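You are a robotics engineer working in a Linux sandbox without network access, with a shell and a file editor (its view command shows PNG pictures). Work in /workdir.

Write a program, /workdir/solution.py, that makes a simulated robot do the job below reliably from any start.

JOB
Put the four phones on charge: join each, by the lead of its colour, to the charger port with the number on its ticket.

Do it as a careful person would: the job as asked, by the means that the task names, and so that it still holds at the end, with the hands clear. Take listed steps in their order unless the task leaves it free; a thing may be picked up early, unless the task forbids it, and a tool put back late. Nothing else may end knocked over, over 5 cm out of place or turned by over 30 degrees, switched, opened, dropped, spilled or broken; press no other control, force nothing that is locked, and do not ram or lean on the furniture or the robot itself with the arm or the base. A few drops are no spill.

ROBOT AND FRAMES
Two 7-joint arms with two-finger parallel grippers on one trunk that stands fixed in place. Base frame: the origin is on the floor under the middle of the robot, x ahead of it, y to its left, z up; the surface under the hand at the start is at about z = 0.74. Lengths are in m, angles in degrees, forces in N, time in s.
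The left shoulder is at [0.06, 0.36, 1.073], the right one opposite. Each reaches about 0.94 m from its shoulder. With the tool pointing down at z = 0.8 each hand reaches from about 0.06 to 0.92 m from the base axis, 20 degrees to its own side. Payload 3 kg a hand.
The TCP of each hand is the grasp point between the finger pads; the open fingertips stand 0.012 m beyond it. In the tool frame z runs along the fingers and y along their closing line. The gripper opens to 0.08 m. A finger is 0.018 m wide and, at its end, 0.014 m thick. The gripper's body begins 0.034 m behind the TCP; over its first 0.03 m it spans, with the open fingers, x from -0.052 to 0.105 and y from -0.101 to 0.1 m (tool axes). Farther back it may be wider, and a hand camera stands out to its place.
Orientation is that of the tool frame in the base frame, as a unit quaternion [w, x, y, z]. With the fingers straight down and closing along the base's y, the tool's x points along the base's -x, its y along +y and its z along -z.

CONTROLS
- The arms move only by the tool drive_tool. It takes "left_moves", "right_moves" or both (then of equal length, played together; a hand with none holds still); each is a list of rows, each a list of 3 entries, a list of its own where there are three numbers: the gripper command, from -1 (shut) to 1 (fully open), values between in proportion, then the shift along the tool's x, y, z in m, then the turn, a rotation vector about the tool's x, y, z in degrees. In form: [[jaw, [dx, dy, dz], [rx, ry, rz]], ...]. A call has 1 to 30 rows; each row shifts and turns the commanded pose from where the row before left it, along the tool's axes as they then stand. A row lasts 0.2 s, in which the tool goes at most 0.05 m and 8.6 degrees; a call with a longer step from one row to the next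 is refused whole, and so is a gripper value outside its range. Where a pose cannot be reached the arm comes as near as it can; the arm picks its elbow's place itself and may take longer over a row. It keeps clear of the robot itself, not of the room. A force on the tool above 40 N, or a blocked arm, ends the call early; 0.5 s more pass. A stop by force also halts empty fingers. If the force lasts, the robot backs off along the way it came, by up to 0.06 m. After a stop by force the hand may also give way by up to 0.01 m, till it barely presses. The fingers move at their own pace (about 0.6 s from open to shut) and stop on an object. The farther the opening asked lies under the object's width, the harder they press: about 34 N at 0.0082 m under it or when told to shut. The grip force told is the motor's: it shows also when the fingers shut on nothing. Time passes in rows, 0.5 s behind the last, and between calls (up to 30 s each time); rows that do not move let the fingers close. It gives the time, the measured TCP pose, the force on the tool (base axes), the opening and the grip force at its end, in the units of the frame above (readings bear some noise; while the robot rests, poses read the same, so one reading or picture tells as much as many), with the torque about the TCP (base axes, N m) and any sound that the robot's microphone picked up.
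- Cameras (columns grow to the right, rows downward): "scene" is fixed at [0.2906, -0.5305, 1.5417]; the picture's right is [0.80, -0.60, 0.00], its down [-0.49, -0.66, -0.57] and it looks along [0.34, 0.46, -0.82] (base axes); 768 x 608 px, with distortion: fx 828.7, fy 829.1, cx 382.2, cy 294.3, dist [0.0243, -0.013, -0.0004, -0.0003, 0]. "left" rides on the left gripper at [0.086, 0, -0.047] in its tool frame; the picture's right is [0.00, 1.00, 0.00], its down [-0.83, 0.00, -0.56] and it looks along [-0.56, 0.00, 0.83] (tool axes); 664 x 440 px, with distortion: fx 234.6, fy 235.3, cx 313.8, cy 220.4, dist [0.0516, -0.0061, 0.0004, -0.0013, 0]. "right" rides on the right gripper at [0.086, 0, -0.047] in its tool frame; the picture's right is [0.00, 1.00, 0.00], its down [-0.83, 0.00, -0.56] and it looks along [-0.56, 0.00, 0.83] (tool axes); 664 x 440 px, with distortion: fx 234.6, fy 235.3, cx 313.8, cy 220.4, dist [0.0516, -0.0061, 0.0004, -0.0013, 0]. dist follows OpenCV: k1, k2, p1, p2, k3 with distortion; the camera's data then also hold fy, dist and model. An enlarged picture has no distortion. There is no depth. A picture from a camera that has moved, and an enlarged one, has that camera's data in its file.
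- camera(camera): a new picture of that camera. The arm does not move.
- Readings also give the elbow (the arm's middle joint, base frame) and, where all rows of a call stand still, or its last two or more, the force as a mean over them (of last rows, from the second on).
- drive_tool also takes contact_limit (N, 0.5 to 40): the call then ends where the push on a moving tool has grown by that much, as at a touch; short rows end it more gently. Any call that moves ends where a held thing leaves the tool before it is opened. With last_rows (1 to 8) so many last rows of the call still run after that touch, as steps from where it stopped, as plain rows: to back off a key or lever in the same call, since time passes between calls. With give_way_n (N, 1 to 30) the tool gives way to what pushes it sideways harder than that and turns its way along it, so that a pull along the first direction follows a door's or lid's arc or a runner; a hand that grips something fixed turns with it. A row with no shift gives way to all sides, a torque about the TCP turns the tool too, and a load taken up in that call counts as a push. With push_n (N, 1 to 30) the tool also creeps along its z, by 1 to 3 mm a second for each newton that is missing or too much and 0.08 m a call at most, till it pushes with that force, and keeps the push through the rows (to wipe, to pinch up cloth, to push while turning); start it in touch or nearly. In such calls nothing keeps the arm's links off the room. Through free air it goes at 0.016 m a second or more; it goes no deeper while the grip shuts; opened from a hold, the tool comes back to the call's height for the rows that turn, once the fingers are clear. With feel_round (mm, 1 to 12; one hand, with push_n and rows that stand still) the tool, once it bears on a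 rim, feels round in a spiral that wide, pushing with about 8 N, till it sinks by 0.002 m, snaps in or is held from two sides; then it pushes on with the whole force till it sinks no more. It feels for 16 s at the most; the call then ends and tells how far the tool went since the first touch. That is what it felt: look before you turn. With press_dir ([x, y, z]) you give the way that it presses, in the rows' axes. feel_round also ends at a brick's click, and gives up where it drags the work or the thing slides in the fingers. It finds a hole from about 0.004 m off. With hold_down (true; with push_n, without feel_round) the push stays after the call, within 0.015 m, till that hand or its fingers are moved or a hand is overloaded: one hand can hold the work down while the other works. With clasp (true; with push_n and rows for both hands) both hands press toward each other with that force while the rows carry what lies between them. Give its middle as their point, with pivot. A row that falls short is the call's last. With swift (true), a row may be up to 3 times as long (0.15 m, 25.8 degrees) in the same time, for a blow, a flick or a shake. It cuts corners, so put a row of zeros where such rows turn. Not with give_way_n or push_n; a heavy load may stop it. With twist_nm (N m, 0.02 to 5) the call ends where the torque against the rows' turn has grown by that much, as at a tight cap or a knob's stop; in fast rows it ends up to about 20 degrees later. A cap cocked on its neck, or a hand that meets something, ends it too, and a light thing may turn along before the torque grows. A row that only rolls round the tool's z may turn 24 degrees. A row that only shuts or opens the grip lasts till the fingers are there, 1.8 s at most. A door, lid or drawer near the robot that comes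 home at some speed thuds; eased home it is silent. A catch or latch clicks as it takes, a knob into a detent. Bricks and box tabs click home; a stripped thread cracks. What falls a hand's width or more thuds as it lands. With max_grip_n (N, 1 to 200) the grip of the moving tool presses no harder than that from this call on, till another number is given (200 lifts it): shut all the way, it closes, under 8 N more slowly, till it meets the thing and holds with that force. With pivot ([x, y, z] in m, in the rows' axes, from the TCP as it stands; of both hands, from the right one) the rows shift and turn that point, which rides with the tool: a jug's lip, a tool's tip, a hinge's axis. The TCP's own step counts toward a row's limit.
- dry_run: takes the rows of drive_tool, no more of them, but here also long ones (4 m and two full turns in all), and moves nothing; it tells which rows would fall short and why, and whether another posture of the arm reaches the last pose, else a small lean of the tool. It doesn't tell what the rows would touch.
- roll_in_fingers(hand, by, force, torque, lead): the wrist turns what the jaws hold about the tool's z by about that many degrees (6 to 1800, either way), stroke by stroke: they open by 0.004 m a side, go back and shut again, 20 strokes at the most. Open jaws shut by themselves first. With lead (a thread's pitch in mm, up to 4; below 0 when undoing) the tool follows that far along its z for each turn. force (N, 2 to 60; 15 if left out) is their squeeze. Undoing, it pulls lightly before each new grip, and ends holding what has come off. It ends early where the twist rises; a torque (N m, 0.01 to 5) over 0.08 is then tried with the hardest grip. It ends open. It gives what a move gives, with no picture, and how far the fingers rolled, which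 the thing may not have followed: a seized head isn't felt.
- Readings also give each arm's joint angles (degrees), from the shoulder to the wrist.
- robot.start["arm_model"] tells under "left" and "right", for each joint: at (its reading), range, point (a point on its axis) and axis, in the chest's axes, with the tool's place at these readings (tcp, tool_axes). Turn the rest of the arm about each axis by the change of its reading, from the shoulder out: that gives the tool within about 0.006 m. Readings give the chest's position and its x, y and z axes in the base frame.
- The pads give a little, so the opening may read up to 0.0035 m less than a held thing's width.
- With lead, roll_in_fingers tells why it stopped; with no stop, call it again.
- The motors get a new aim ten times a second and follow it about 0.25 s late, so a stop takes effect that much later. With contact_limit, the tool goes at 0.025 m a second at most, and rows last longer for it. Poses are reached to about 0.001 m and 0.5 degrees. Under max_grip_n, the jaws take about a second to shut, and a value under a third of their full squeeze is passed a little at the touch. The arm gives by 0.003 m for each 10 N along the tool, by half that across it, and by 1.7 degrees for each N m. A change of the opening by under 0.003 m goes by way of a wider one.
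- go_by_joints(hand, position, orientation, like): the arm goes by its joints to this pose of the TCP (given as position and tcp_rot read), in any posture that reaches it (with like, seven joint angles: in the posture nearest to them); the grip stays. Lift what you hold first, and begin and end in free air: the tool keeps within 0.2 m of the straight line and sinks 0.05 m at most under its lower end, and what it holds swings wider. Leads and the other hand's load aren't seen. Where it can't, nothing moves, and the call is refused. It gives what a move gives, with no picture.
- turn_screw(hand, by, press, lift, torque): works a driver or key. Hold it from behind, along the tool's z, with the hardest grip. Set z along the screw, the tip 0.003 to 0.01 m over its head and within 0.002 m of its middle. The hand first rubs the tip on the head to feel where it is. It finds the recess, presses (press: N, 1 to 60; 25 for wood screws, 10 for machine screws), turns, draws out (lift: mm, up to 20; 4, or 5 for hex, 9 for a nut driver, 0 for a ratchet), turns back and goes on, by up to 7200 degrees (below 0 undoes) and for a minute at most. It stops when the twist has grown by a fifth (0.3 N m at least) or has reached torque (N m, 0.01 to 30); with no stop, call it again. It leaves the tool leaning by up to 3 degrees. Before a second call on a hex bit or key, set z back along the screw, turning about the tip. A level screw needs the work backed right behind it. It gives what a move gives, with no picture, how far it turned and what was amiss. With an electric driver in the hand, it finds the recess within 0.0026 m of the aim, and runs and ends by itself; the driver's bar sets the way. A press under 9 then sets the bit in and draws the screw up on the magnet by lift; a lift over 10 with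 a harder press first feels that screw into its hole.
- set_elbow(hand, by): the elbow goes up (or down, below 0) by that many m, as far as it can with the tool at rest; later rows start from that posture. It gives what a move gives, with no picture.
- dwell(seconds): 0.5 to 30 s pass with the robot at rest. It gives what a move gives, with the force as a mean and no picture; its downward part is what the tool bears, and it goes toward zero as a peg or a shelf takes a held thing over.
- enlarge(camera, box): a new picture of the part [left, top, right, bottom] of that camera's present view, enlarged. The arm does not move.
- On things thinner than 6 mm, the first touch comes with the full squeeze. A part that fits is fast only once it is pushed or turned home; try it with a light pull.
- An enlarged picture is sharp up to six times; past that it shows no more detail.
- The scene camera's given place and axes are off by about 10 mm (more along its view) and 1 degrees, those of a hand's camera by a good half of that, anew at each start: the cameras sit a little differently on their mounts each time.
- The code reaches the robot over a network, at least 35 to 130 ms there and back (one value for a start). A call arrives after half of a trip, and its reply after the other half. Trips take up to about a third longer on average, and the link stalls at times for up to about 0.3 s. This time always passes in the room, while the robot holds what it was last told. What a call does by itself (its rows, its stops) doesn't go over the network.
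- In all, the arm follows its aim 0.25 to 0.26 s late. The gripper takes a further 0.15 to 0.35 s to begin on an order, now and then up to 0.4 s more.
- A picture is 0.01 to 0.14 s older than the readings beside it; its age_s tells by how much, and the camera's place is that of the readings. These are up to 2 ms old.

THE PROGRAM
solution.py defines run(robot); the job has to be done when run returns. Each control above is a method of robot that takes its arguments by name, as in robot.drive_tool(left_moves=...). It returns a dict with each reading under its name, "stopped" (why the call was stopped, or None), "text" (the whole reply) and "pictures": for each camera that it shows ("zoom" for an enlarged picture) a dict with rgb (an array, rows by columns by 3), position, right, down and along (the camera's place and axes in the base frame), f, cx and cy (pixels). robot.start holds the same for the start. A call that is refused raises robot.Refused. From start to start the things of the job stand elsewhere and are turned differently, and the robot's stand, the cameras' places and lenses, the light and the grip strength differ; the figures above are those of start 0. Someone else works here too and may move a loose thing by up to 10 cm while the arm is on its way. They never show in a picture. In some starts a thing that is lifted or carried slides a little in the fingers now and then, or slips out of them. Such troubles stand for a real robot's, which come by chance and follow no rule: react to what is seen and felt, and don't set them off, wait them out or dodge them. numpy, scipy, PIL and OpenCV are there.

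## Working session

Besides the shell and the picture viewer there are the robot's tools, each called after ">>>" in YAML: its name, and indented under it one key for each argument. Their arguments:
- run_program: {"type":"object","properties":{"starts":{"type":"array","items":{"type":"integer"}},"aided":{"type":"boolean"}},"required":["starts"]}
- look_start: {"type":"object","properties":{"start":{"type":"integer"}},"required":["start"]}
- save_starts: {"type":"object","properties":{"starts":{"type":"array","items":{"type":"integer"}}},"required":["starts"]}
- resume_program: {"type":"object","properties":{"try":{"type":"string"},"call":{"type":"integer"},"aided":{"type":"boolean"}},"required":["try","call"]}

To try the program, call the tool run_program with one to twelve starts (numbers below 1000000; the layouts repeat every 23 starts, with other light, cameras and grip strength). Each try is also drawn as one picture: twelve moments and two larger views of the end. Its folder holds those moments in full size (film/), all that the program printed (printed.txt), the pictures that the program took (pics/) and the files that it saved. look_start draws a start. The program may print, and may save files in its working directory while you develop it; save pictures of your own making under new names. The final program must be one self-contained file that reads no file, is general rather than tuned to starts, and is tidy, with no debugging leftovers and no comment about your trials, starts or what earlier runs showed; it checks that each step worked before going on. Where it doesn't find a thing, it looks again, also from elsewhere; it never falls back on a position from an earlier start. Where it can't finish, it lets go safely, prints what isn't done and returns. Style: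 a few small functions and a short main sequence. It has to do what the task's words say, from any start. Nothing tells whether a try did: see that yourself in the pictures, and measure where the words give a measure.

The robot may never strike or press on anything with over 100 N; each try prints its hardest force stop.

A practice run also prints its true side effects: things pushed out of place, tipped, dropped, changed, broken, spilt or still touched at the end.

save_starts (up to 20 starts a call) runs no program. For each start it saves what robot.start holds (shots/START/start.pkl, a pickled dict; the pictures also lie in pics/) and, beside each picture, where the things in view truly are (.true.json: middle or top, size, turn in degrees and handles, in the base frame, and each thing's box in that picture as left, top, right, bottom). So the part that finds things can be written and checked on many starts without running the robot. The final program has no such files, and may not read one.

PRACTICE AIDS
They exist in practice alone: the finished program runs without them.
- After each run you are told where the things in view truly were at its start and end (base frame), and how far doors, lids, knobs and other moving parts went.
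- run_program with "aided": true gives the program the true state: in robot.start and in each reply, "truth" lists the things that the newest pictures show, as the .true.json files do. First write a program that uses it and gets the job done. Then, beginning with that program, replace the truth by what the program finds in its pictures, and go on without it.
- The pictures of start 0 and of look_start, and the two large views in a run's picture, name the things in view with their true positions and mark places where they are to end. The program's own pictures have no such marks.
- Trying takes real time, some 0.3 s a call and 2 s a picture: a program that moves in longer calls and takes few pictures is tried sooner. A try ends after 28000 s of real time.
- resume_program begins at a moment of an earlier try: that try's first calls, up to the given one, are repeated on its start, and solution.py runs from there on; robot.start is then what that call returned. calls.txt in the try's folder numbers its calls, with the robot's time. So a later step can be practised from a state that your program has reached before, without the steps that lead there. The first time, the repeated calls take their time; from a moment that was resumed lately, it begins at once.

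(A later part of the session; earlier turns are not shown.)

```bash
cd /workdir && wc -l src/*.py dev/hook.py && cat src/a_head.py src/b_view.py
```

```text
   71 src/a_head.py
  153 src/b_view.py
  266 src/c_rack.py
  201 src/d_plugs.py
  257 src/e_act.py
  111 src/z_main.py
   48 dev/hook.py
 1107 total
"""Join each phone, by the lead of its colour, to the charger port named on its ticket.

Lengths are in metres, angles in degrees and forces in newtons, in the robot's base frame.
"""
from collections import Counter
from dataclasses import dataclass, field
from functools import cached_property
from itertools import combinations, product

import cv2
import numpy as np
from scipy.optimize import least_squares, linear_sum_assignment
from scipy.spatial.transform import Rotation

HUES = {"red": 4, "yellow": 48, "green": 133, "blue": 222}
SATURATION = {"red": 0.75, "yellow": 0.85, "green": 0.6, "blue": 0.72}
TABLE_Z = 0.74
PORT_HEIGHT, PHONE_HEIGHT, CHARGER_HEIGHT = 0.046, 0.0525, 0.085
PORT_SPACING = 0.036
BODY = {"wide": (0.026, 0.016, 0.008), "narrow": (0.024, 0.012, 0.008)}  # length, width, thickness
TONGUE = {"wide": 0.009, "narrow": 0.007}
SLEEVE = 0.009  # length of the sleeve behind a plug's body
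SPAN = 0.30  # how far apart a lead's plugs may be laid with the lead still slack
CARRY_HEIGHT = 0.10  # of the grasp point over the table: the fingertips then clear the charger
PITCH = 10  # forward lean of the fingers: it adds reach and keeps the hand clear of the charger
UP = np.array([0.0, 0.0, 1.0])


class Trouble(Exception):
    """A step did not work; the text says how."""


def heading(yaw):
    return np.array([np.cos(np.radians(yaw)), np.sin(np.radians(yaw)), 0.0])


def turned(points, yaw):
    return points @ np.array([heading(yaw), heading(yaw + 90), UP])


def wrapped(angle):
    return (angle + 180) % 360 - 180


def box_points(xs, ys, zs, step=0.01):
    ranges = [np.linspace(low, high, int(np.ceil((high - low) / step)) + 1) for low, high in (xs, ys, zs)]
    return np.stack(np.meshgrid(*ranges), -1).reshape(-1, 3)


def tool_axes(yaw, pitch, roll=0.0):
    """Fingers down, swung forward by pitch and sideways by roll, the whole turned by yaw."""
    return Rotation.from_euler("ZXY", [yaw, roll, 180 - pitch], degrees=True).as_matrix()


def grid(origin, step_down, step_right, shape):
    """Points of a plane, laid out like the pixels of a picture."""
    rows, columns = np.mgrid[:shape[0], :shape[1]]
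    return origin + rows[..., None] * np.asarray(step_down) + columns[..., None] * np.asarray(step_right)


def best_match(image, template):
    """Score and sub-pixel (row, column) of the template's middle where it fits best."""
    score = cv2.matchTemplate(image, template, cv2.TM_CCOEFF_NORMED)
    r, c = np.unravel_index(score.argmax(), score.shape)
    if not (0 < r < score.shape[0] - 1 and 0 < c < score.shape[1] - 1):
        return 0.0, None
    before, after = score[[r - 1, r], [c, c - 1]], score[[r + 1, r], [c, c + 1]]
    shift = (after - before) / (2 * (2 * score[r, c] - before - after) + 1e-9)
    return float(score[r, c]), np.array([r, c]) + shift + (np.array(template.shape) - 1) / 2


# ---------------------------------------------------------------- cameras and arms

class View:
    """A picture from a hand's camera, with the geometry to map places onto it."""

    def __init__(self, picture, hand, enlarged=False):
        self.hand, self.tool_place, self.tool_axes = hand, hand.position, hand.axes
        self.rgb = picture["rgb"].astype(np.float32)
        self.focal = np.array([picture["f"], picture.get("fy", picture["f"])])
        self.centre = np.array([picture["cx"], picture["cy"]])
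        self.dist = np.asarray(picture.get("dist", np.zeros(5)), float)
        self.given_place = np.asarray(picture["position"], float)
        self.given_axes = Rotation.from_matrix(np.transpose([picture[k] for k in ("right", "down", "along")]))
        self.clear = np.ones(self.rgb.shape[:2], np.float32)
        if not enlarged:
            self.clear[int(self.centre[1] + 0.28 * self.focal[1]):] = 0  # the fingers show there

    def pose(self, mount=None):
        """True place and axes of the camera; mount is its shift and turn from the given ones."""
        mount = self.hand.mount if mount is None else mount
        axes = self.given_axes * Rotation.from_rotvec(mount[3:6])
        return self.given_place + self.given_axes.apply(mount[:3]), axes.as_matrix()

    def from_tool(self, points):
        return self.tool_place + points @ self.tool_axes.T

    def bearings(self, points, mount=None):
        place, axes = self.pose(mount)
        local = (points - place) @ axes
        return local / np.maximum(local[..., 2:], 1e-3)

    def pixels(self, points):
        x, y, _ = np.moveaxis(self.bearings(points), -1, 0)
        k1, k2, p1, p2, k3 = self.dist
        r2 = np.minimum(x * x + y * y, 4.0)
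        gain = 1 + r2 * (k1 + r2 * (k2 + r2 * k3))
        bent = [x * gain + 2 * p1 * x * y + p2 * (r2 + 2 * x * x), y * gain + p1 * (r2 + 2 * y * y) + 2 * p2 * x * y]
        return np.stack(bent, -1) * self.focal + self.centre

    def sample(self, points, *images):
        """The images' values at a grid of places."""
        where = self.pixels(points).astype(np.float32)
        return [cv2.remap(image, where, None, cv2.INTER_LINEAR) for image in images]

    def on_level(self, bearings, z, mount=None):
        place, axes = self.pose(mount)
        rays = bearings @ axes.T
        return place + rays * (z - place[2]) / rays[..., 2:]

    @cached_property
    def colours(self):
        """For each lead colour, how strongly (0 to 1) each pixel shows it."""
        hue, saturation, value = cv2.split(cv2.cvtColor(self.rgb / self.hand.grey, cv2.COLOR_RGB2HSV))
        vivid = saturation * value / (value + 0.02)
        near = {name: abs(wrapped(hue - own)) for name, own in HUES.items()}
        reach = {"red": 16, "yellow": 16, "green": 45, "blue": 45}
        return {name: np.clip(vivid / SATURATION[name] / 0.6 - 0.45, 0, 1) * np.clip((reach[name] - near[name]) / 5, 0, 1)
                for name in HUES}


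class Hand:
    """One arm with its gripper and camera."""

    def __init__(self, robot, name):
        self.robot, self.name = robot, name
        self.side = 1 if name == "left" else -1
        self.shoulder = np.array([0.06, 0.36 * self.side, 1.073])
        self.mount, self.grey, self.table = np.zeros(6), np.ones(3, np.float32), TABLE_Z
        self.ports = {}  # the ports' places as this hand's camera measured them
        self.grip_box = None  # the part of the camera's picture that shows what the fingers hold
        self.angles, self.jaw = np.array([0.0, 0.0, 0.0]), 1.0
        self.heard_pop = False  # the sound of a plug leaving its port
        self.read(robot.start)

    def read(self, reply):
        self.position = np.array(reply[self.name + "_position"], float)
        self.axes = Rotation.from_quat(np.roll(reply[self.name + "_tcp_rot"], -1)).as_matrix()
        self.force = np.array(reply[self.name + "_force"], float)
        self.opening = reply[self.name + "_grip_width"]
        self.heard_pop |= "pop" in reply["text"].partition("heard")[2]
        return reply

    def spare_reach(self, position, angles):
        """How far the arm is from being stretched out at that pose."""
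        fingers = tool_axes(*angles)[:, 2]
        span = position - 0.207 * fingers - self.shoulder
        along = span @ fingers
        return 0.719 - np.hypot(along, np.sqrt(span @ span - along ** 2) - 0.088)

    def within_reach(self, position, angles):
        """The position, drawn toward the shoulder as far as the arm needs."""
        position = np.array(position, float)
        inward = (self.shoulder - position) * [1, 1, 0]
        while self.spare_reach(position, angles) < 0.02:
            position += 0.005 * inward / np.linalg.norm(inward)
        return position

    def drive(self, rows, **options):
        for first in range(0, len(rows), 30):
            reply = self.read(self.robot.drive_tool(**{self.name + "_moves": rows[first:first + 30]}, **options))
            if reply["stopped"]:
                break
        return reply

    def measured_angles(self, near_yaw):
        yaw, roll, lean = Rotation.from_matrix(self.axes @ tool_axes(0, 0).T).as_euler("ZXY", degrees=True)
        return np.array([near_yaw + wrapped(yaw - near_yaw), -lean, roll])

    def move(self, position, angles=None, step=0.04, **options):
        """Go in a straight line; angles are yaw, pitch and roll. With options, a stop is the caller's affair."""
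        start = self.measured_angles(self.angles[0])
        self.angles = self.angles if angles is None else np.array(angles, float)
        shift, turn = position - self.position, self.angles - start
        count = int(max(np.linalg.norm(shift) / step, np.abs(turn).sum() / 7)) + 1
        poses = [tool_axes(*(start + turn * k / count)) for k in range(count + 1)]
        turns = [Rotation.from_matrix(a.T @ b).as_rotvec(degrees=True) for a, b in zip(poses, poses[1:])]
        reply = self.drive([[self.jaw, (shift @ a / count).tolist(), t.tolist()] for a, t in zip(poses, turns)], **options)
        if not options and (reply["stopped"] or np.linalg.norm(position - self.position) > 0.02):
            self.angles = self.measured_angles(start[0] + turn[0] / 2)
            raise Trouble(f"the {self.name} arm did not get where it was sent ({reply['stopped']})")
        return reply

    def settle(self, position, tolerance=0.0007):
        """Correct the position until the readings agree with it."""
        for _ in range(5):
            miss = position - self.position
            if np.abs(miss).max() < tolerance:
                break
            self.move(self.position + 0.75 * miss)

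    def grip(self, opening):
        self.jaw = opening / 0.04 - 1
        self.drive([[self.jaw, [0, 0, 0], [0, 0, 0]]])

    def look(self, box=None):
        self.read(self.robot.dwell(seconds=0.5))
        if box is None:
            return View(self.robot.camera(camera=self.name)["pictures"][self.name], self)
        return View(self.robot.enlarge(camera=self.name, box=box)["pictures"]["zoom"], self, enlarged=True)

    def look_from(self, position, angles):
        self.move(self.within_reach(position, angles), angles)
        return self.look()

    def rise(self, step=0.04):
        if self.position[2] < self.table + CARRY_HEIGHT - 0.005:
            self.move(np.array([*self.position[:2], self.table + CARRY_HEIGHT]), step=step)

    def park(self):
        self.rise()
        self.move(np.array([0.5, 0.43 * self.side, 1.0]), (0, 0, 0))
```

```bash
cd /workdir && cat src/c_rack.py
```

```text
# ---------------------------------------------------------------- camera calibration

def table_patches(view, points):
    """The table's grain seen from above, and where nothing covers it."""
    balanced = view.rgb / view.hand.grey
    tint = cv2.blur(np.ptp(balanced, axis=2) / (balanced.max(2) + 0.07), (3, 3))
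    grain, bare = view.sample(points, np.log(balanced.mean(2) + 0.07), view.clear * (tint < 0.17))
    grain = cv2.GaussianBlur(grain, (0, 0), 0.8) - cv2.GaussianBlur(grain, (0, 0), 3)
    return grain, cv2.erode((bare > 0.99).astype(np.uint8), np.ones((29, 29)), borderValue=0)


def match_table(views, points, search):
    """Bearings of the same spots of the table in pairs of views."""
    maps, half, matches = [table_patches(view, points) for view in views], 12, []
    edge = half + search
    for (a, (grain_a, bare_a)), (b, (grain_b, bare_b)) in combinations(zip(views, maps), 2):
        pairs = []
        for r, c in product(range(edge, points.shape[0] - edge, 16), range(edge, points.shape[1] - edge, 16)):
            if bare_a[r, c] and bare_b[r, c]:
                score, at = best_match(grain_b[r - edge:r + edge + 1, c - edge:c + edge + 1],
                                       grain_a[r - half:r + half + 1, c - half:c + half + 1])
                if score > 0.72:
                    pairs.append([points[r, c], points[r, c] + np.append(at - edge, 0) * 0.001])
        if pairs:
            pairs = np.array(pairs)
            matches.append((a, a.bearings(pairs[:, 0]), b, b.bearings(pairs[:, 1])))
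    return matches


def calibrate(hand, views, front):
    """Find the camera's true mounting and the table's height, such that all views agree."""
    def misfit(x):
        gaps = [(a.on_level(p, x[6], x) - b.on_level(q, x[6], x))[:, :2].ravel() for a, p, b, q in matches]
        return 1000 * np.concatenate(gaps)

    for search, scale in ((16, 1.0), (5, 0.3), (3, 0.2)):
        points = grid(np.array([front[0] - 0.24, front[1] - 0.27, hand.table]), [0.001, 0, 0], [0, 0.001, 0], (245, 540))
        matches = match_table(views, points, search)
        if len(matches) < len(views):
            raise Trouble(f"the {hand.name} camera shows too little of the table")
        fit = least_squares(misfit, np.append(hand.mount, hand.table), loss="soft_l1", f_scale=scale, x_scale=0.005)
        fit = least_squares(misfit, fit.x, loss="cauchy", f_scale=scale, x_scale=0.005)
        hand.mount, hand.table = fit.x[:6], fit.x[6]
    note("calibrated", hand.name, len(fit.fun), np.median(abs(fit.fun)), hand.mount[:3] * 1000, np.degrees(hand.mount[3:]), hand.table)
    if np.median(abs(fit.fun)) > 0.5:
        raise Trouble(f"the {hand.name} camera's views disagree")


# ---------------------------------------------------------------- phones, charger and tickets

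@dataclass
class Rack:
    """The row of phones with the charger among them."""
    middle: np.ndarray  # middle of the line of the charger's ports
    yaw: float  # direction in which plugs go in
    phones: dict  # colour -> place of the phone's port
    slots: dict = field(default_factory=dict)  # colour -> its charger port, counted from the left
    seated: set = field(default_factory=set)  # (colour, kind) of the plugs that are in

    @property
    def inward(self):
        return heading(self.yaw)

    @property
    def left(self):
        return heading(self.yaw + 90)

    def local(self, points):
        """Depth behind the ports' face and distance to the left of the charger's middle."""
        return (points - self.middle) @ self.inward, (points - self.middle) @ self.left

    def port(self, colour, kind, hand=None):
        """Where a plug belongs, by that hand's own measure if it has one."""
        if kind == "narrow":
            name, place = colour, self.phones[colour]
        else:
            name = self.slots[colour]
            place = self.middle + (1.5 - name) * PORT_SPACING * self.left
        return hand.ports.get(name, np.array([*place[:2], hand.table + PORT_HEIGHT])) if hand else place

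    def box_of(self, colour, kind=None):
        """A phone or a seated plug as a box: depth from, to; left from, to; height from, to."""
        left = self.local(self.port(colour, kind or "narrow"))[1]
        if kind:
            return -0.038, 0, left - 0.009, left + 0.009, PORT_HEIGHT - 0.006, PORT_HEIGHT + 0.007
        return 0, 0.16, left - 0.04, left + 0.04, PORT_HEIGHT - 0.008, PHONE_HEIGHT

    def boxes(self):
        """All that stands on the table."""
        boxes = [(0, 0.11, -0.079, 0.079, 0, CHARGER_HEIGHT)] + [self.box_of(*name) for name in self.seated]
        for colour in self.phones:
            _, _, right, left, _, top = phone = self.box_of(colour)
            strap = (0.085, 0.115, right - 0.01, left + 0.01, 0, top + 0.007)
            boxes += [phone, strap, (0.005, 0.16, right - 0.014, left + 0.014, 0, 0.04)]
        return boxes

    def height(self, points, margin):
        """The height over the table of whatever stands within margin of each point."""
        depth, left = self.local(points)
        return np.max([top * ((depth > d0 - margin) & (depth < d1 + margin) & (left > l0 - margin) & (left < l1 + margin))
                       for d0, d1, l0, l1, _, top in self.boxes()], axis=0)

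    def face(self, middle, half_width, half_height, pixel):
        """An upright picture grid on the ports' face."""
        shape = (2 * round(half_height / pixel) + 1, 2 * round(half_width / pixel) + 1)
        corner = middle + pixel * (shape[0] // 2 * UP + shape[1] // 2 * self.left)
        return grid(corner, -pixel * UP, -pixel * self.left, shape)


def find_phone(views, colour):
    """The place of a phone's port, from its coloured frame round a dark screen with a white ticket."""
    points = grid(np.array([0.6, -0.55, TABLE_Z + PHONE_HEIGHT]), [0.002, 0, 0], [0, 0.002, 0], (200, 550))
    frame, screen, ticket = np.zeros((3, 42, 39), np.float32)
    frame[:3, 4:-4] = frame[4:, :3] = frame[4:, -3:] = 1
    screen[4:-2, 4:7] = screen[4:-2, -7:-4] = screen[33:, 4:-4] = 1
    ticket[8:29, 9:14] = ticket[8:29, -14:-9] = 1
    best, place = 0.3, None
    for view in views:
        light = (view.rgb / view.hand.grey).min(2)
        layers = view.sample(points, view.colours[colour], np.clip(1.6 - 2 * light, 0, 1), np.clip(light, 0, 1))
        score = np.prod([cv2.matchTemplate(layer, part / part.sum(), cv2.TM_CCORR)
                         for layer, part in zip(layers, (frame, screen, ticket))], axis=0)
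        r, c = np.unravel_index(score.argmax(), score.shape)
        if score[r, c] > best:
            best, place = score[r, c], points[r, c + 19] + (PORT_HEIGHT - PHONE_HEIGHT) * UP
    if place is None:
        raise Trouble(f"the {colour} phone is not to be seen")
    return place


def line_yaw(points):
    """The direction square to a row of points."""
    points = np.array(points)
    return -np.degrees(np.arctan(np.polyfit(points[:, 1], points[:, 0], 1)[0]))


def find_rack(views):
    """The phones, and the charger in the widest gap between them."""
    phones = {colour: find_phone(views, colour) for colour in HUES}
    row = np.array(sorted(phones.values(), key=lambda place: place[1]))
    gap = np.diff(row[:, 1]).argmax()
    return Rack(row[gap:gap + 2].mean(0), line_yaw(row), phones)


def sight_port(view, rack, guess, width, height, search):
    """Where a dark opening of that size shows on the face near the guess, or None."""
    pixel, margin = 0.00025, 0.002
    points = rack.face(guess, width / 2 + margin + search, height / 2 + margin + search, pixel)
    bright, clear = view.sample(points, view.rgb.max(2), view.clear)
    towards = guess - view.pose()[0]
    if clear.min() < 0.99 or towards @ rack.inward < 0.5 * np.linalg.norm(towards):
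        return None
    hole = np.zeros((2 * round(height / 2 / pixel) + 1, 2 * round(width / 2 / pixel) + 1), np.float32)
    template = cv2.GaussianBlur(np.pad(hole, round(margin / pixel), constant_values=1), (0, 0), 2.5)
    score, at = best_match(bright, template)
    return points[0, 0] - pixel * (at[0] * UP + at[1] * rack.left) if score > 0.75 else None


def locate_port(views, rack, guess, width, height):
    """A port's place where the lines of sight from several views meet, or None."""
    for search in (0.009, 0.002):
        sights = [(view.pose()[0], sight_port(view, rack, guess, width, height, search)) for view in views]
        sights = [(eye, (spot - eye) / np.linalg.norm(spot - eye)) for eye, spot in sights if spot is not None]
        if len(sights) < 2:
            return None
        eyes, rays = np.moveaxis(sights, 1, 0)
        fit = least_squares(lambda x: np.append(np.cross(x - eyes, rays), 0.02 * (x - guess)), guess,
                            loss="soft_l1", f_scale=0.0003, x_scale=0.001, gtol=None)
        guess = fit.x
    return guess


def locate_ports(views, rack):
    """All ports that these views show: the phones' by colour, the charger's by place from the left."""
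    ports = {colour: locate_port(views, rack, place, 0.009, 0.004) for colour, place in rack.phones.items()}
    for slot in range(4):
        ports[slot] = locate_port(views, rack, rack.middle + (1.5 - slot) * PORT_SPACING * rack.left, 0.0135, 0.0055)
    return {name: place for name, place in ports.items() if place is not None}


def glyph(picture):
    """The digit in the middle of an upright picture, scaled to a standard size, or None."""
    _, ink = cv2.threshold(np.clip(picture, 0, 255).astype(np.uint8), 0, 1, cv2.THRESH_BINARY_INV | cv2.THRESH_OTSU)
    count, labels, stats, _ = cv2.connectedComponentsWithStats(ink)
    inner = [k for k in range(1, count) if stats[k, 0] > 0 and stats[k, 0] + stats[k, 2] < ink.shape[1]]
    if not inner:
        return None
    k = max(inner, key=lambda k: stats[k, 4])
    left, top, width, height = stats[k, :4]
    scale = 48 / height
    shift = [[scale, 0, 20 - scale * (left + width / 2)], [0, scale, 4 - scale * top]]
    digit = cv2.GaussianBlur(cv2.warpAffine((labels == k).astype(np.float32), np.array(shift), (40, 56)), (0, 0), 1.5)
    return (digit - digit.mean()) / digit.std()


def glyphs(views, points):
    """The digit on a grid of places, from each view that shows all of it."""
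    samples = [view.sample(points, view.rgb.mean(2), view.clear) for view in views]
    digits = [glyph(picture) for picture, clear in samples if clear.min() > 0.99]
    return [digit for digit in digits if digit is not None]


def read_tickets(views, rack):
    """For each phone, the charger port whose printed number looks like the one on its ticket."""
    labels = [glyphs(views, rack.face(rack.middle + (1.5 - slot) * PORT_SPACING * rack.left + 0.0215 * UP,
                                      0.014, 0.0155, 0.0004)) for slot in range(4)]
    likeness = np.zeros((4, 4))
    for row, (colour, port) in enumerate(rack.phones.items()):
        corner = port + 0.063 * rack.inward + 0.021 * rack.left + (PHONE_HEIGHT - PORT_HEIGHT) * UP
        ticket = glyphs(views, grid(corner, -0.0005 * rack.inward, -0.0005 * rack.left, (104, 85)))
        if not ticket or not all(labels):
            raise Trouble(f"the {colour} phone's ticket or the charger's numbers can't be seen")
        likeness[row] = [np.median([np.mean(a * b) for a, b in product(ticket, label)]) for label in labels]
    rows, slots = linear_sum_assignment(-likeness)
    note("tickets", slots, likeness[rows, slots])
    if likeness[rows, slots].min() < 0.75:
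        raise Trouble("the tickets can't be read")
    return dict(zip(rack.phones, slots.tolist()))


def overview(hand, aside):
    """A view of the whole work place; it also tells what grey looks like to this camera."""
    view = hand.look_from([0.6 + aside, (0.17 + aside) * hand.side, 1.0], (0, 15, 0))
    points = grid(np.array([0.58, -0.25, TABLE_Z]), [0.005, 0, 0], [0, 0.005, 0], (30, 100))
    rgb, clear = view.sample(points, view.rgb, view.clear)
    hand.grey = np.median(rgb[clear > 0.99], axis=0)
    return view


def study_half(hand, rack, aside):
    """Look at this hand's half of the rack from several poses, and calibrate its camera on them."""
    poses = [(-0.08, 0.20, 0.17, -45, 10, 0), (-0.05, 0.20, 0.12, 0, 10, 0), (-0.10, 0.17, 0.15, 0, 0, 20),
             (-0.07, 0.12, 0.13, 0, 22, 0), (-0.10, 0.12, 0.14, 0, -10, 0), (-0.10, 0.06, 0.15, 0, 5, -20),
             (-0.05, 0.04, 0.12, 0, 10, 0), (-0.07, 0.06, 0.16, 45, 10, 0)]
    views = []
    for depth, out, height, yaw, pitch, roll in poses:
        place = rack.middle + (depth + aside / 2) * rack.inward + (out + aside) * hand.side * rack.left
        views.append(hand.look_from([*place[:2], TABLE_Z + height], (rack.yaw + yaw * hand.side, pitch, -roll * hand.side)))
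    hand.park()
    calibrate(hand, views, rack.middle + 0.12 * hand.side * rack.left)
    column, row = views[0].pixels(views[0].from_tool(np.array([-0.002, 0, 0.009]))).astype(int).tolist()
    hand.grip_box = [column - 66, row - 44, column + 66, row + 44]
    return views


def study_rack(hands, aside):
    """Find the rack, each hand's ports in it, and which charger port each phone is to have."""
    wide_views = [overview(hand, aside) for hand in hands]
    for hand in hands:
        hand.park()
    rack = find_rack(wide_views)
    close_views = [study_half(hand, rack, aside) for hand in hands]
    rack = find_rack(wide_views)
    for hand, views in zip(hands, close_views):
        hand.ports = locate_ports(views, rack)
    ports = {name: [hand.ports[name] for hand in hands if name in hand.ports] for name in (*HUES, *range(4))}
    if not all(ports.values()):
        raise Trouble("not all ports are to be seen")
    ports = {name: np.mean(places, axis=0) for name, places in ports.items()}
    rack = Rack(np.mean([ports[slot] for slot in range(4)], axis=0), line_yaw(list(ports.values())),
                {colour: ports[colour] for colour in HUES})
    note("rack", rack.middle, rack.yaw, {n: (hands[0].ports[n] - hands[1].ports[n]) * 1000 for n in ports if all(n in h.ports for h in hands)})
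    rack.slots = read_tickets(wide_views + sum(close_views, []), rack)
    return rack
```

```bash
cd /workdir && cat src/d_plugs.py
```

```text
# ---------------------------------------------------------------- seeing plugs and leads

@dataclass
class Plug:
    colour: str
    kind: str
    place: np.ndarray  # middle of its body
    yaw: float  # the way its tongue points
    misfit: float = 0.0
    on_edge: bool = False

    @property
    def name(self):
        return self.colour, self.kind


def plug_shape(kind, on_edge=False):
    """Points on a plug's rounded body and on its sleeve; x points to the tongue."""
    ball = np.array([p for p in product((0, 0.5, 1), repeat=3) if max(p) == 1])
    corner = np.array(BODY[kind]) / 2 + 0.0018 * (ball / np.linalg.norm(ball, axis=1, keepdims=True) - 1)
    body = np.vstack([corner * signs for signs in product((-1, 1), repeat=3)])
    ring = np.array([np.roll(heading(angle), 1) for angle in range(0, 360, 20)])
    rear = np.array([-BODY[kind][0] / 2, 0, 0])
    sleeve = np.vstack([rear + 0.0037 * ring, rear - [SLEEVE, 0, 0] + 0.0028 * ring])
    return [body[:, [0, 2, 1]] if on_edge else body, sleeve]


def fill_hull(image, pixels):
    cv2.fillConvexPoly(image, cv2.convexHull(np.round(pixels * 16).astype(np.int32)), 1, shift=4)


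class Plan:
    """A view redrawn as from straight above, at the level of the leads, without the phones and seated plugs."""

    def __init__(self, view, rack, middle, half_size, pixel):
        self.view, self.pixel, self.eye = view, pixel, view.pose()[0]
        shape = tuple(2 * round(half / pixel) + 1 for half in half_size)
        self.origin = np.array([*(middle[:2] - pixel * (np.array(shape) // 2)), view.hand.table + 0.004])
        points = grid(self.origin, [pixel, 0, 0], [0, pixel, 0], shape)
        clear, *layers = view.sample(points, view.clear, *view.colours.values())
        self.seen, self.colours = clear > 0.99, {}
        for colour, layer in zip(HUES, layers):
            hidden = np.zeros(shape, np.uint8)
            for kind in [None] + [kind for kind in BODY if (colour, kind) in rack.seated]:
                corners = np.array(list(product(*np.reshape(rack.box_of(colour, kind), (3, 2)) + [-0.003, 0.003])))
                fill_hull(hidden, self.pixels(turned(corners, rack.yaw) + [*rack.middle[:2], view.hand.table]))
            self.colours[colour] = layer * (clear > 0.99) * (hidden == 0)
            self.seen &= hidden == 0
        self.clutter = np.max(list(self.colours.values()), axis=0)

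    def others(self, colour):
        return np.max([layer for name, layer in self.colours.items() if name != colour], axis=0)

    def pixels(self, points):
        """Column and row at which the points show."""
        rays = points - self.eye
        level = self.eye + rays * (self.origin[2] - self.eye[2]) / np.minimum(rays[..., 2:], -1e-3)
        return (level - self.origin)[..., 1::-1] / self.pixel

    def place(self, row, column):
        return self.origin + self.pixel * np.array([row, column, 0])

    def at(self, layer, points):
        columns, rows = np.moveaxis(np.round(self.pixels(points)).astype(int), -1, 0)
        return layer[np.clip(rows, 0, layer.shape[0] - 1), np.clip(columns, 0, layer.shape[1] - 1)]


def fit_lying(plan, colour, kind, on_edge=False):
    """The pose near the plan's middle at which a plug's outline best fits the colour."""
    own, others = plan.colours[colour], plan.others(colour)
    missing = np.clip(1 - own - 0.75 * others - 0.5 * ~plan.seen, 0, 1).astype(np.float32)
    centre, half = np.array(own.shape) // 2, round(0.028 / plan.pixel)
    middle = plan.place(*centre) + (BODY[kind][1] / 2 - 0.004) * on_edge * UP
    disc = cv2.getStructuringElement(cv2.MORPH_ELLIPSE, (2 * round(0.0035 / plan.pixel) + 1,) * 2)
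    parts = plug_shape(kind, on_edge)
    parts.append(np.array(list(product((-0.02, -0.04), (-0.006, 0.006), (0,)))))  # where the lead leaves

    def attempt(yaw):
        body, sleeve, lead = masks = np.zeros((3, 2 * half + 1, 2 * half + 1), np.float32)
        for mask, part in zip(masks, parts):
            fill_hull(mask, plan.pixels(middle + turned(part, yaw)) - centre[::-1] + half)
        inside = np.maximum(body, sleeve)
        rim = cv2.dilate(inside, disc) * (1 - inside) * (1 - lead)
        cost = cv2.matchTemplate(missing, inside, cv2.TM_CCORR) + cv2.matchTemplate(own, rim, cv2.TM_CCORR)
        r, c = np.unravel_index(cost.argmin(), cost.shape)
        place = [*plan.place(r + half, c + half)[:2], middle[2]]
        return Plug(colour, kind, np.array(place), wrapped(yaw), cost[r, c] / inside.sum(), on_edge)

    rough = min(map(attempt, range(0, 360, 12)), key=lambda plug: plug.misfit)
    return min((attempt(rough.yaw + turn) for turn in np.arange(-7.5, 8, 1.5)), key=lambda plug: plug.misfit)


def thick_spots(plan, colour, count=4):
    """Places where a colour is broader than a lead."""
    size = round(0.009 / plan.pixel)
    thick = cv2.blur(plan.colours[colour], (size, size))
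    for _ in range(count):
        r, c = np.unravel_index(cv2.blur(thick, (size, size)).argmax(), thick.shape)
        if thick[r, c] < 0.55:
            return
        yield plan.place(r, c)
        cv2.circle(thick, (int(c), int(r)), round(0.018 / plan.pixel), 0, -1)


def find_plugs(plans, rack, colour):
    """The loose plugs of a lead, by kind; one that doesn't show is left out."""
    kinds = [kind for kind in BODY if (colour, kind) not in rack.seated]
    fits = []
    for plan in plans:
        for spot in thick_spots(plan, colour):
            nearest = min(np.linalg.norm(spot - other.eye) for other in plans)
            if np.linalg.norm(spot - plan.eye) < nearest + 0.06:
                patch = Plan(plan.view, rack, spot, (0.038, 0.038), 0.001)
                fits.append([fit_lying(patch, colour, kind) for kind in kinds])
    options = [[None] + [fit[k] for fit in fits] for k in range(len(kinds))]

    def cost(choice):
        found = [plug for plug in choice if plug]
        same = len(found) == 2 and np.linalg.norm(found[0].place - found[1].place) < 0.011
        return sum(plug.misfit if plug else 0.55 for plug in choice) + 10 * same

    return {plug.kind: plug for plug in min(product(*options), key=cost) if plug}


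def survey(hands, rack, shift):
    """Plans of the table in front of the rack, one from each hand; shift is forward and outward."""
    plans = []
    for hand in sorted(hands, key=lambda hand: hand.side * rack.local(hand.position)[1]):
        place = rack.middle + (shift[0] - 0.1) * rack.inward + (0.2 + shift[1]) * hand.side * rack.left
        view = hand.look_from([*place[:2], hand.table + 0.19], (rack.yaw, -3, 0))
        plans.append(Plan(view, rack, hand.position + [0.03, 0, 0], (0.2, 0.34), 0.001))
    return plans


def nearest_plan(plans, place):
    return min(plans, key=lambda plan: np.linalg.norm(plan.eye - place))


def look_closely(hand, rack, plug):
    """See a plug from above; gives its exact pose, or None, and a plan of what lies round it."""
    angles = (rack.yaw, -10, 0)
    for _ in range(3):
        above = plug.place + [-0.012, 0, 0.155] - tool_axes(*angles) @ [0.086, 0, -0.047]
        view = hand.look_from(above, angles)
        patch = Plan(view, rack, plug.place, (0.045, 0.045), 0.0005)
        fits = [fit_lying(patch, plug.colour, kind, on_edge) for kind, on_edge in product(BODY, (False, True))
                if (plug.colour, kind) not in rack.seated]
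        seen = min(fits, key=lambda fit: fit.misfit + 0.06 * fit.on_edge)
        note("close", seen, [round(float(f.misfit), 2) for f in fits], TRUTHOF(seen))
        if seen.misfit > 0.5 or np.linalg.norm(seen.place - plug.place) < 0.014:
            break
        plug = seen
    return seen if seen.misfit <= 0.5 else None, Plan(view, rack, plug.place, (0.15, 0.15), 0.0007)


def way_along(plan, colour, place):
    """For each pixel of a lead, the way to it along the lead from the place; it may pass under others."""
    own = (plan.colours[colour] > 0.4).astype(np.uint8)
    beside = cv2.dilate(own, np.ones((round(0.014 / plan.pixel),) * 2))
    passable = cv2.dilate(own | beside & (plan.clutter > 0.3), np.ones((3, 3)))
    reached, way = np.zeros_like(own), np.zeros(own.shape)
    cv2.circle(reached, plan.pixels(place).astype(int).tolist(), round(0.008 / plan.pixel), 1, -1)
    for k in range(round(0.3 / plan.pixel)):
        reached = cv2.dilate(reached, cv2.getStructuringElement(k % 2, (3, 3))) & passable
        way += reached == 0
    return np.where(reached, 0.008 + way * plan.pixel, np.inf)


def see_hold(view, plug, hold):
    """How a plug sits in the fingers, from its near and far edges in an enlarged view, or None.

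    A hold is the x and z of the body's middle in the tool's frame, and the pitch that sets it level.
    """
    half = 0.37 * BODY[plug.kind][1]
    points = grid(np.array([hold[0] - 0.04, -half, hold[1]]), [0.0001, 0, 0], [0, half / 10, 0], (800, 21))
    own, rgb = view.sample(view.from_tool(points), cv2.GaussianBlur(view.colours[plug.colour], (0, 0), 1.0), view.rgb)
    cover = (own > 0.15).mean(1)
    runs = np.flatnonzero(np.diff(np.concatenate([[0], cover > 0.9, [0]]))).reshape(-1, 2)
    if not len(runs):
        return None
    first, near = runs[np.diff(runs).argmax()]
    faded = np.flatnonzero(cover[:first + 1] < 0.5).max(initial=0)  # the top may mirror the room before it ends
    profile = np.log(np.median(rgb, axis=1) + 20)
    sharpness = np.linalg.norm(profile[6:] - profile[:-6], axis=1)
    far = 3 + np.argmax(sharpness * np.exp(-((np.arange(len(sharpness)) + 13 - faded) / 50) ** 2))
    eye, body = (view.pose()[0] - view.tool_place) @ view.tool_axes, plug_shape(plug.kind)[0]

    def slopes(places):
        return np.arctan2(places[:, 0] - eye[0], places[:, 2] - eye[2])

    def misfit(x):
        outline = slopes([x[0], 0, x[1]] + body @ tool_axes(0, x[2]))
        gaps = [outline.min(), outline.max()] - slopes(points[[far, near - 1], 10])
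        return np.append(gaps / 0.002, (x - hold) / [0.002, 0.005, 10])

    fit = least_squares(misfit, hold, x_scale=[0.001, 0.001, 3])
    SHOW(view, [view.pixels(view.from_tool([fit.x[0], 0, fit.x[1]] + body @ tool_axes(0, fit.x[2])))])
    note("hold", fit.x * [1000, 1000, 1], "from", hold * [1000, 1000, 1], 2 * fit.cost, HELDTRUTH(view.hand, plug))
    return fit.x if fit.cost < 6 else None
```

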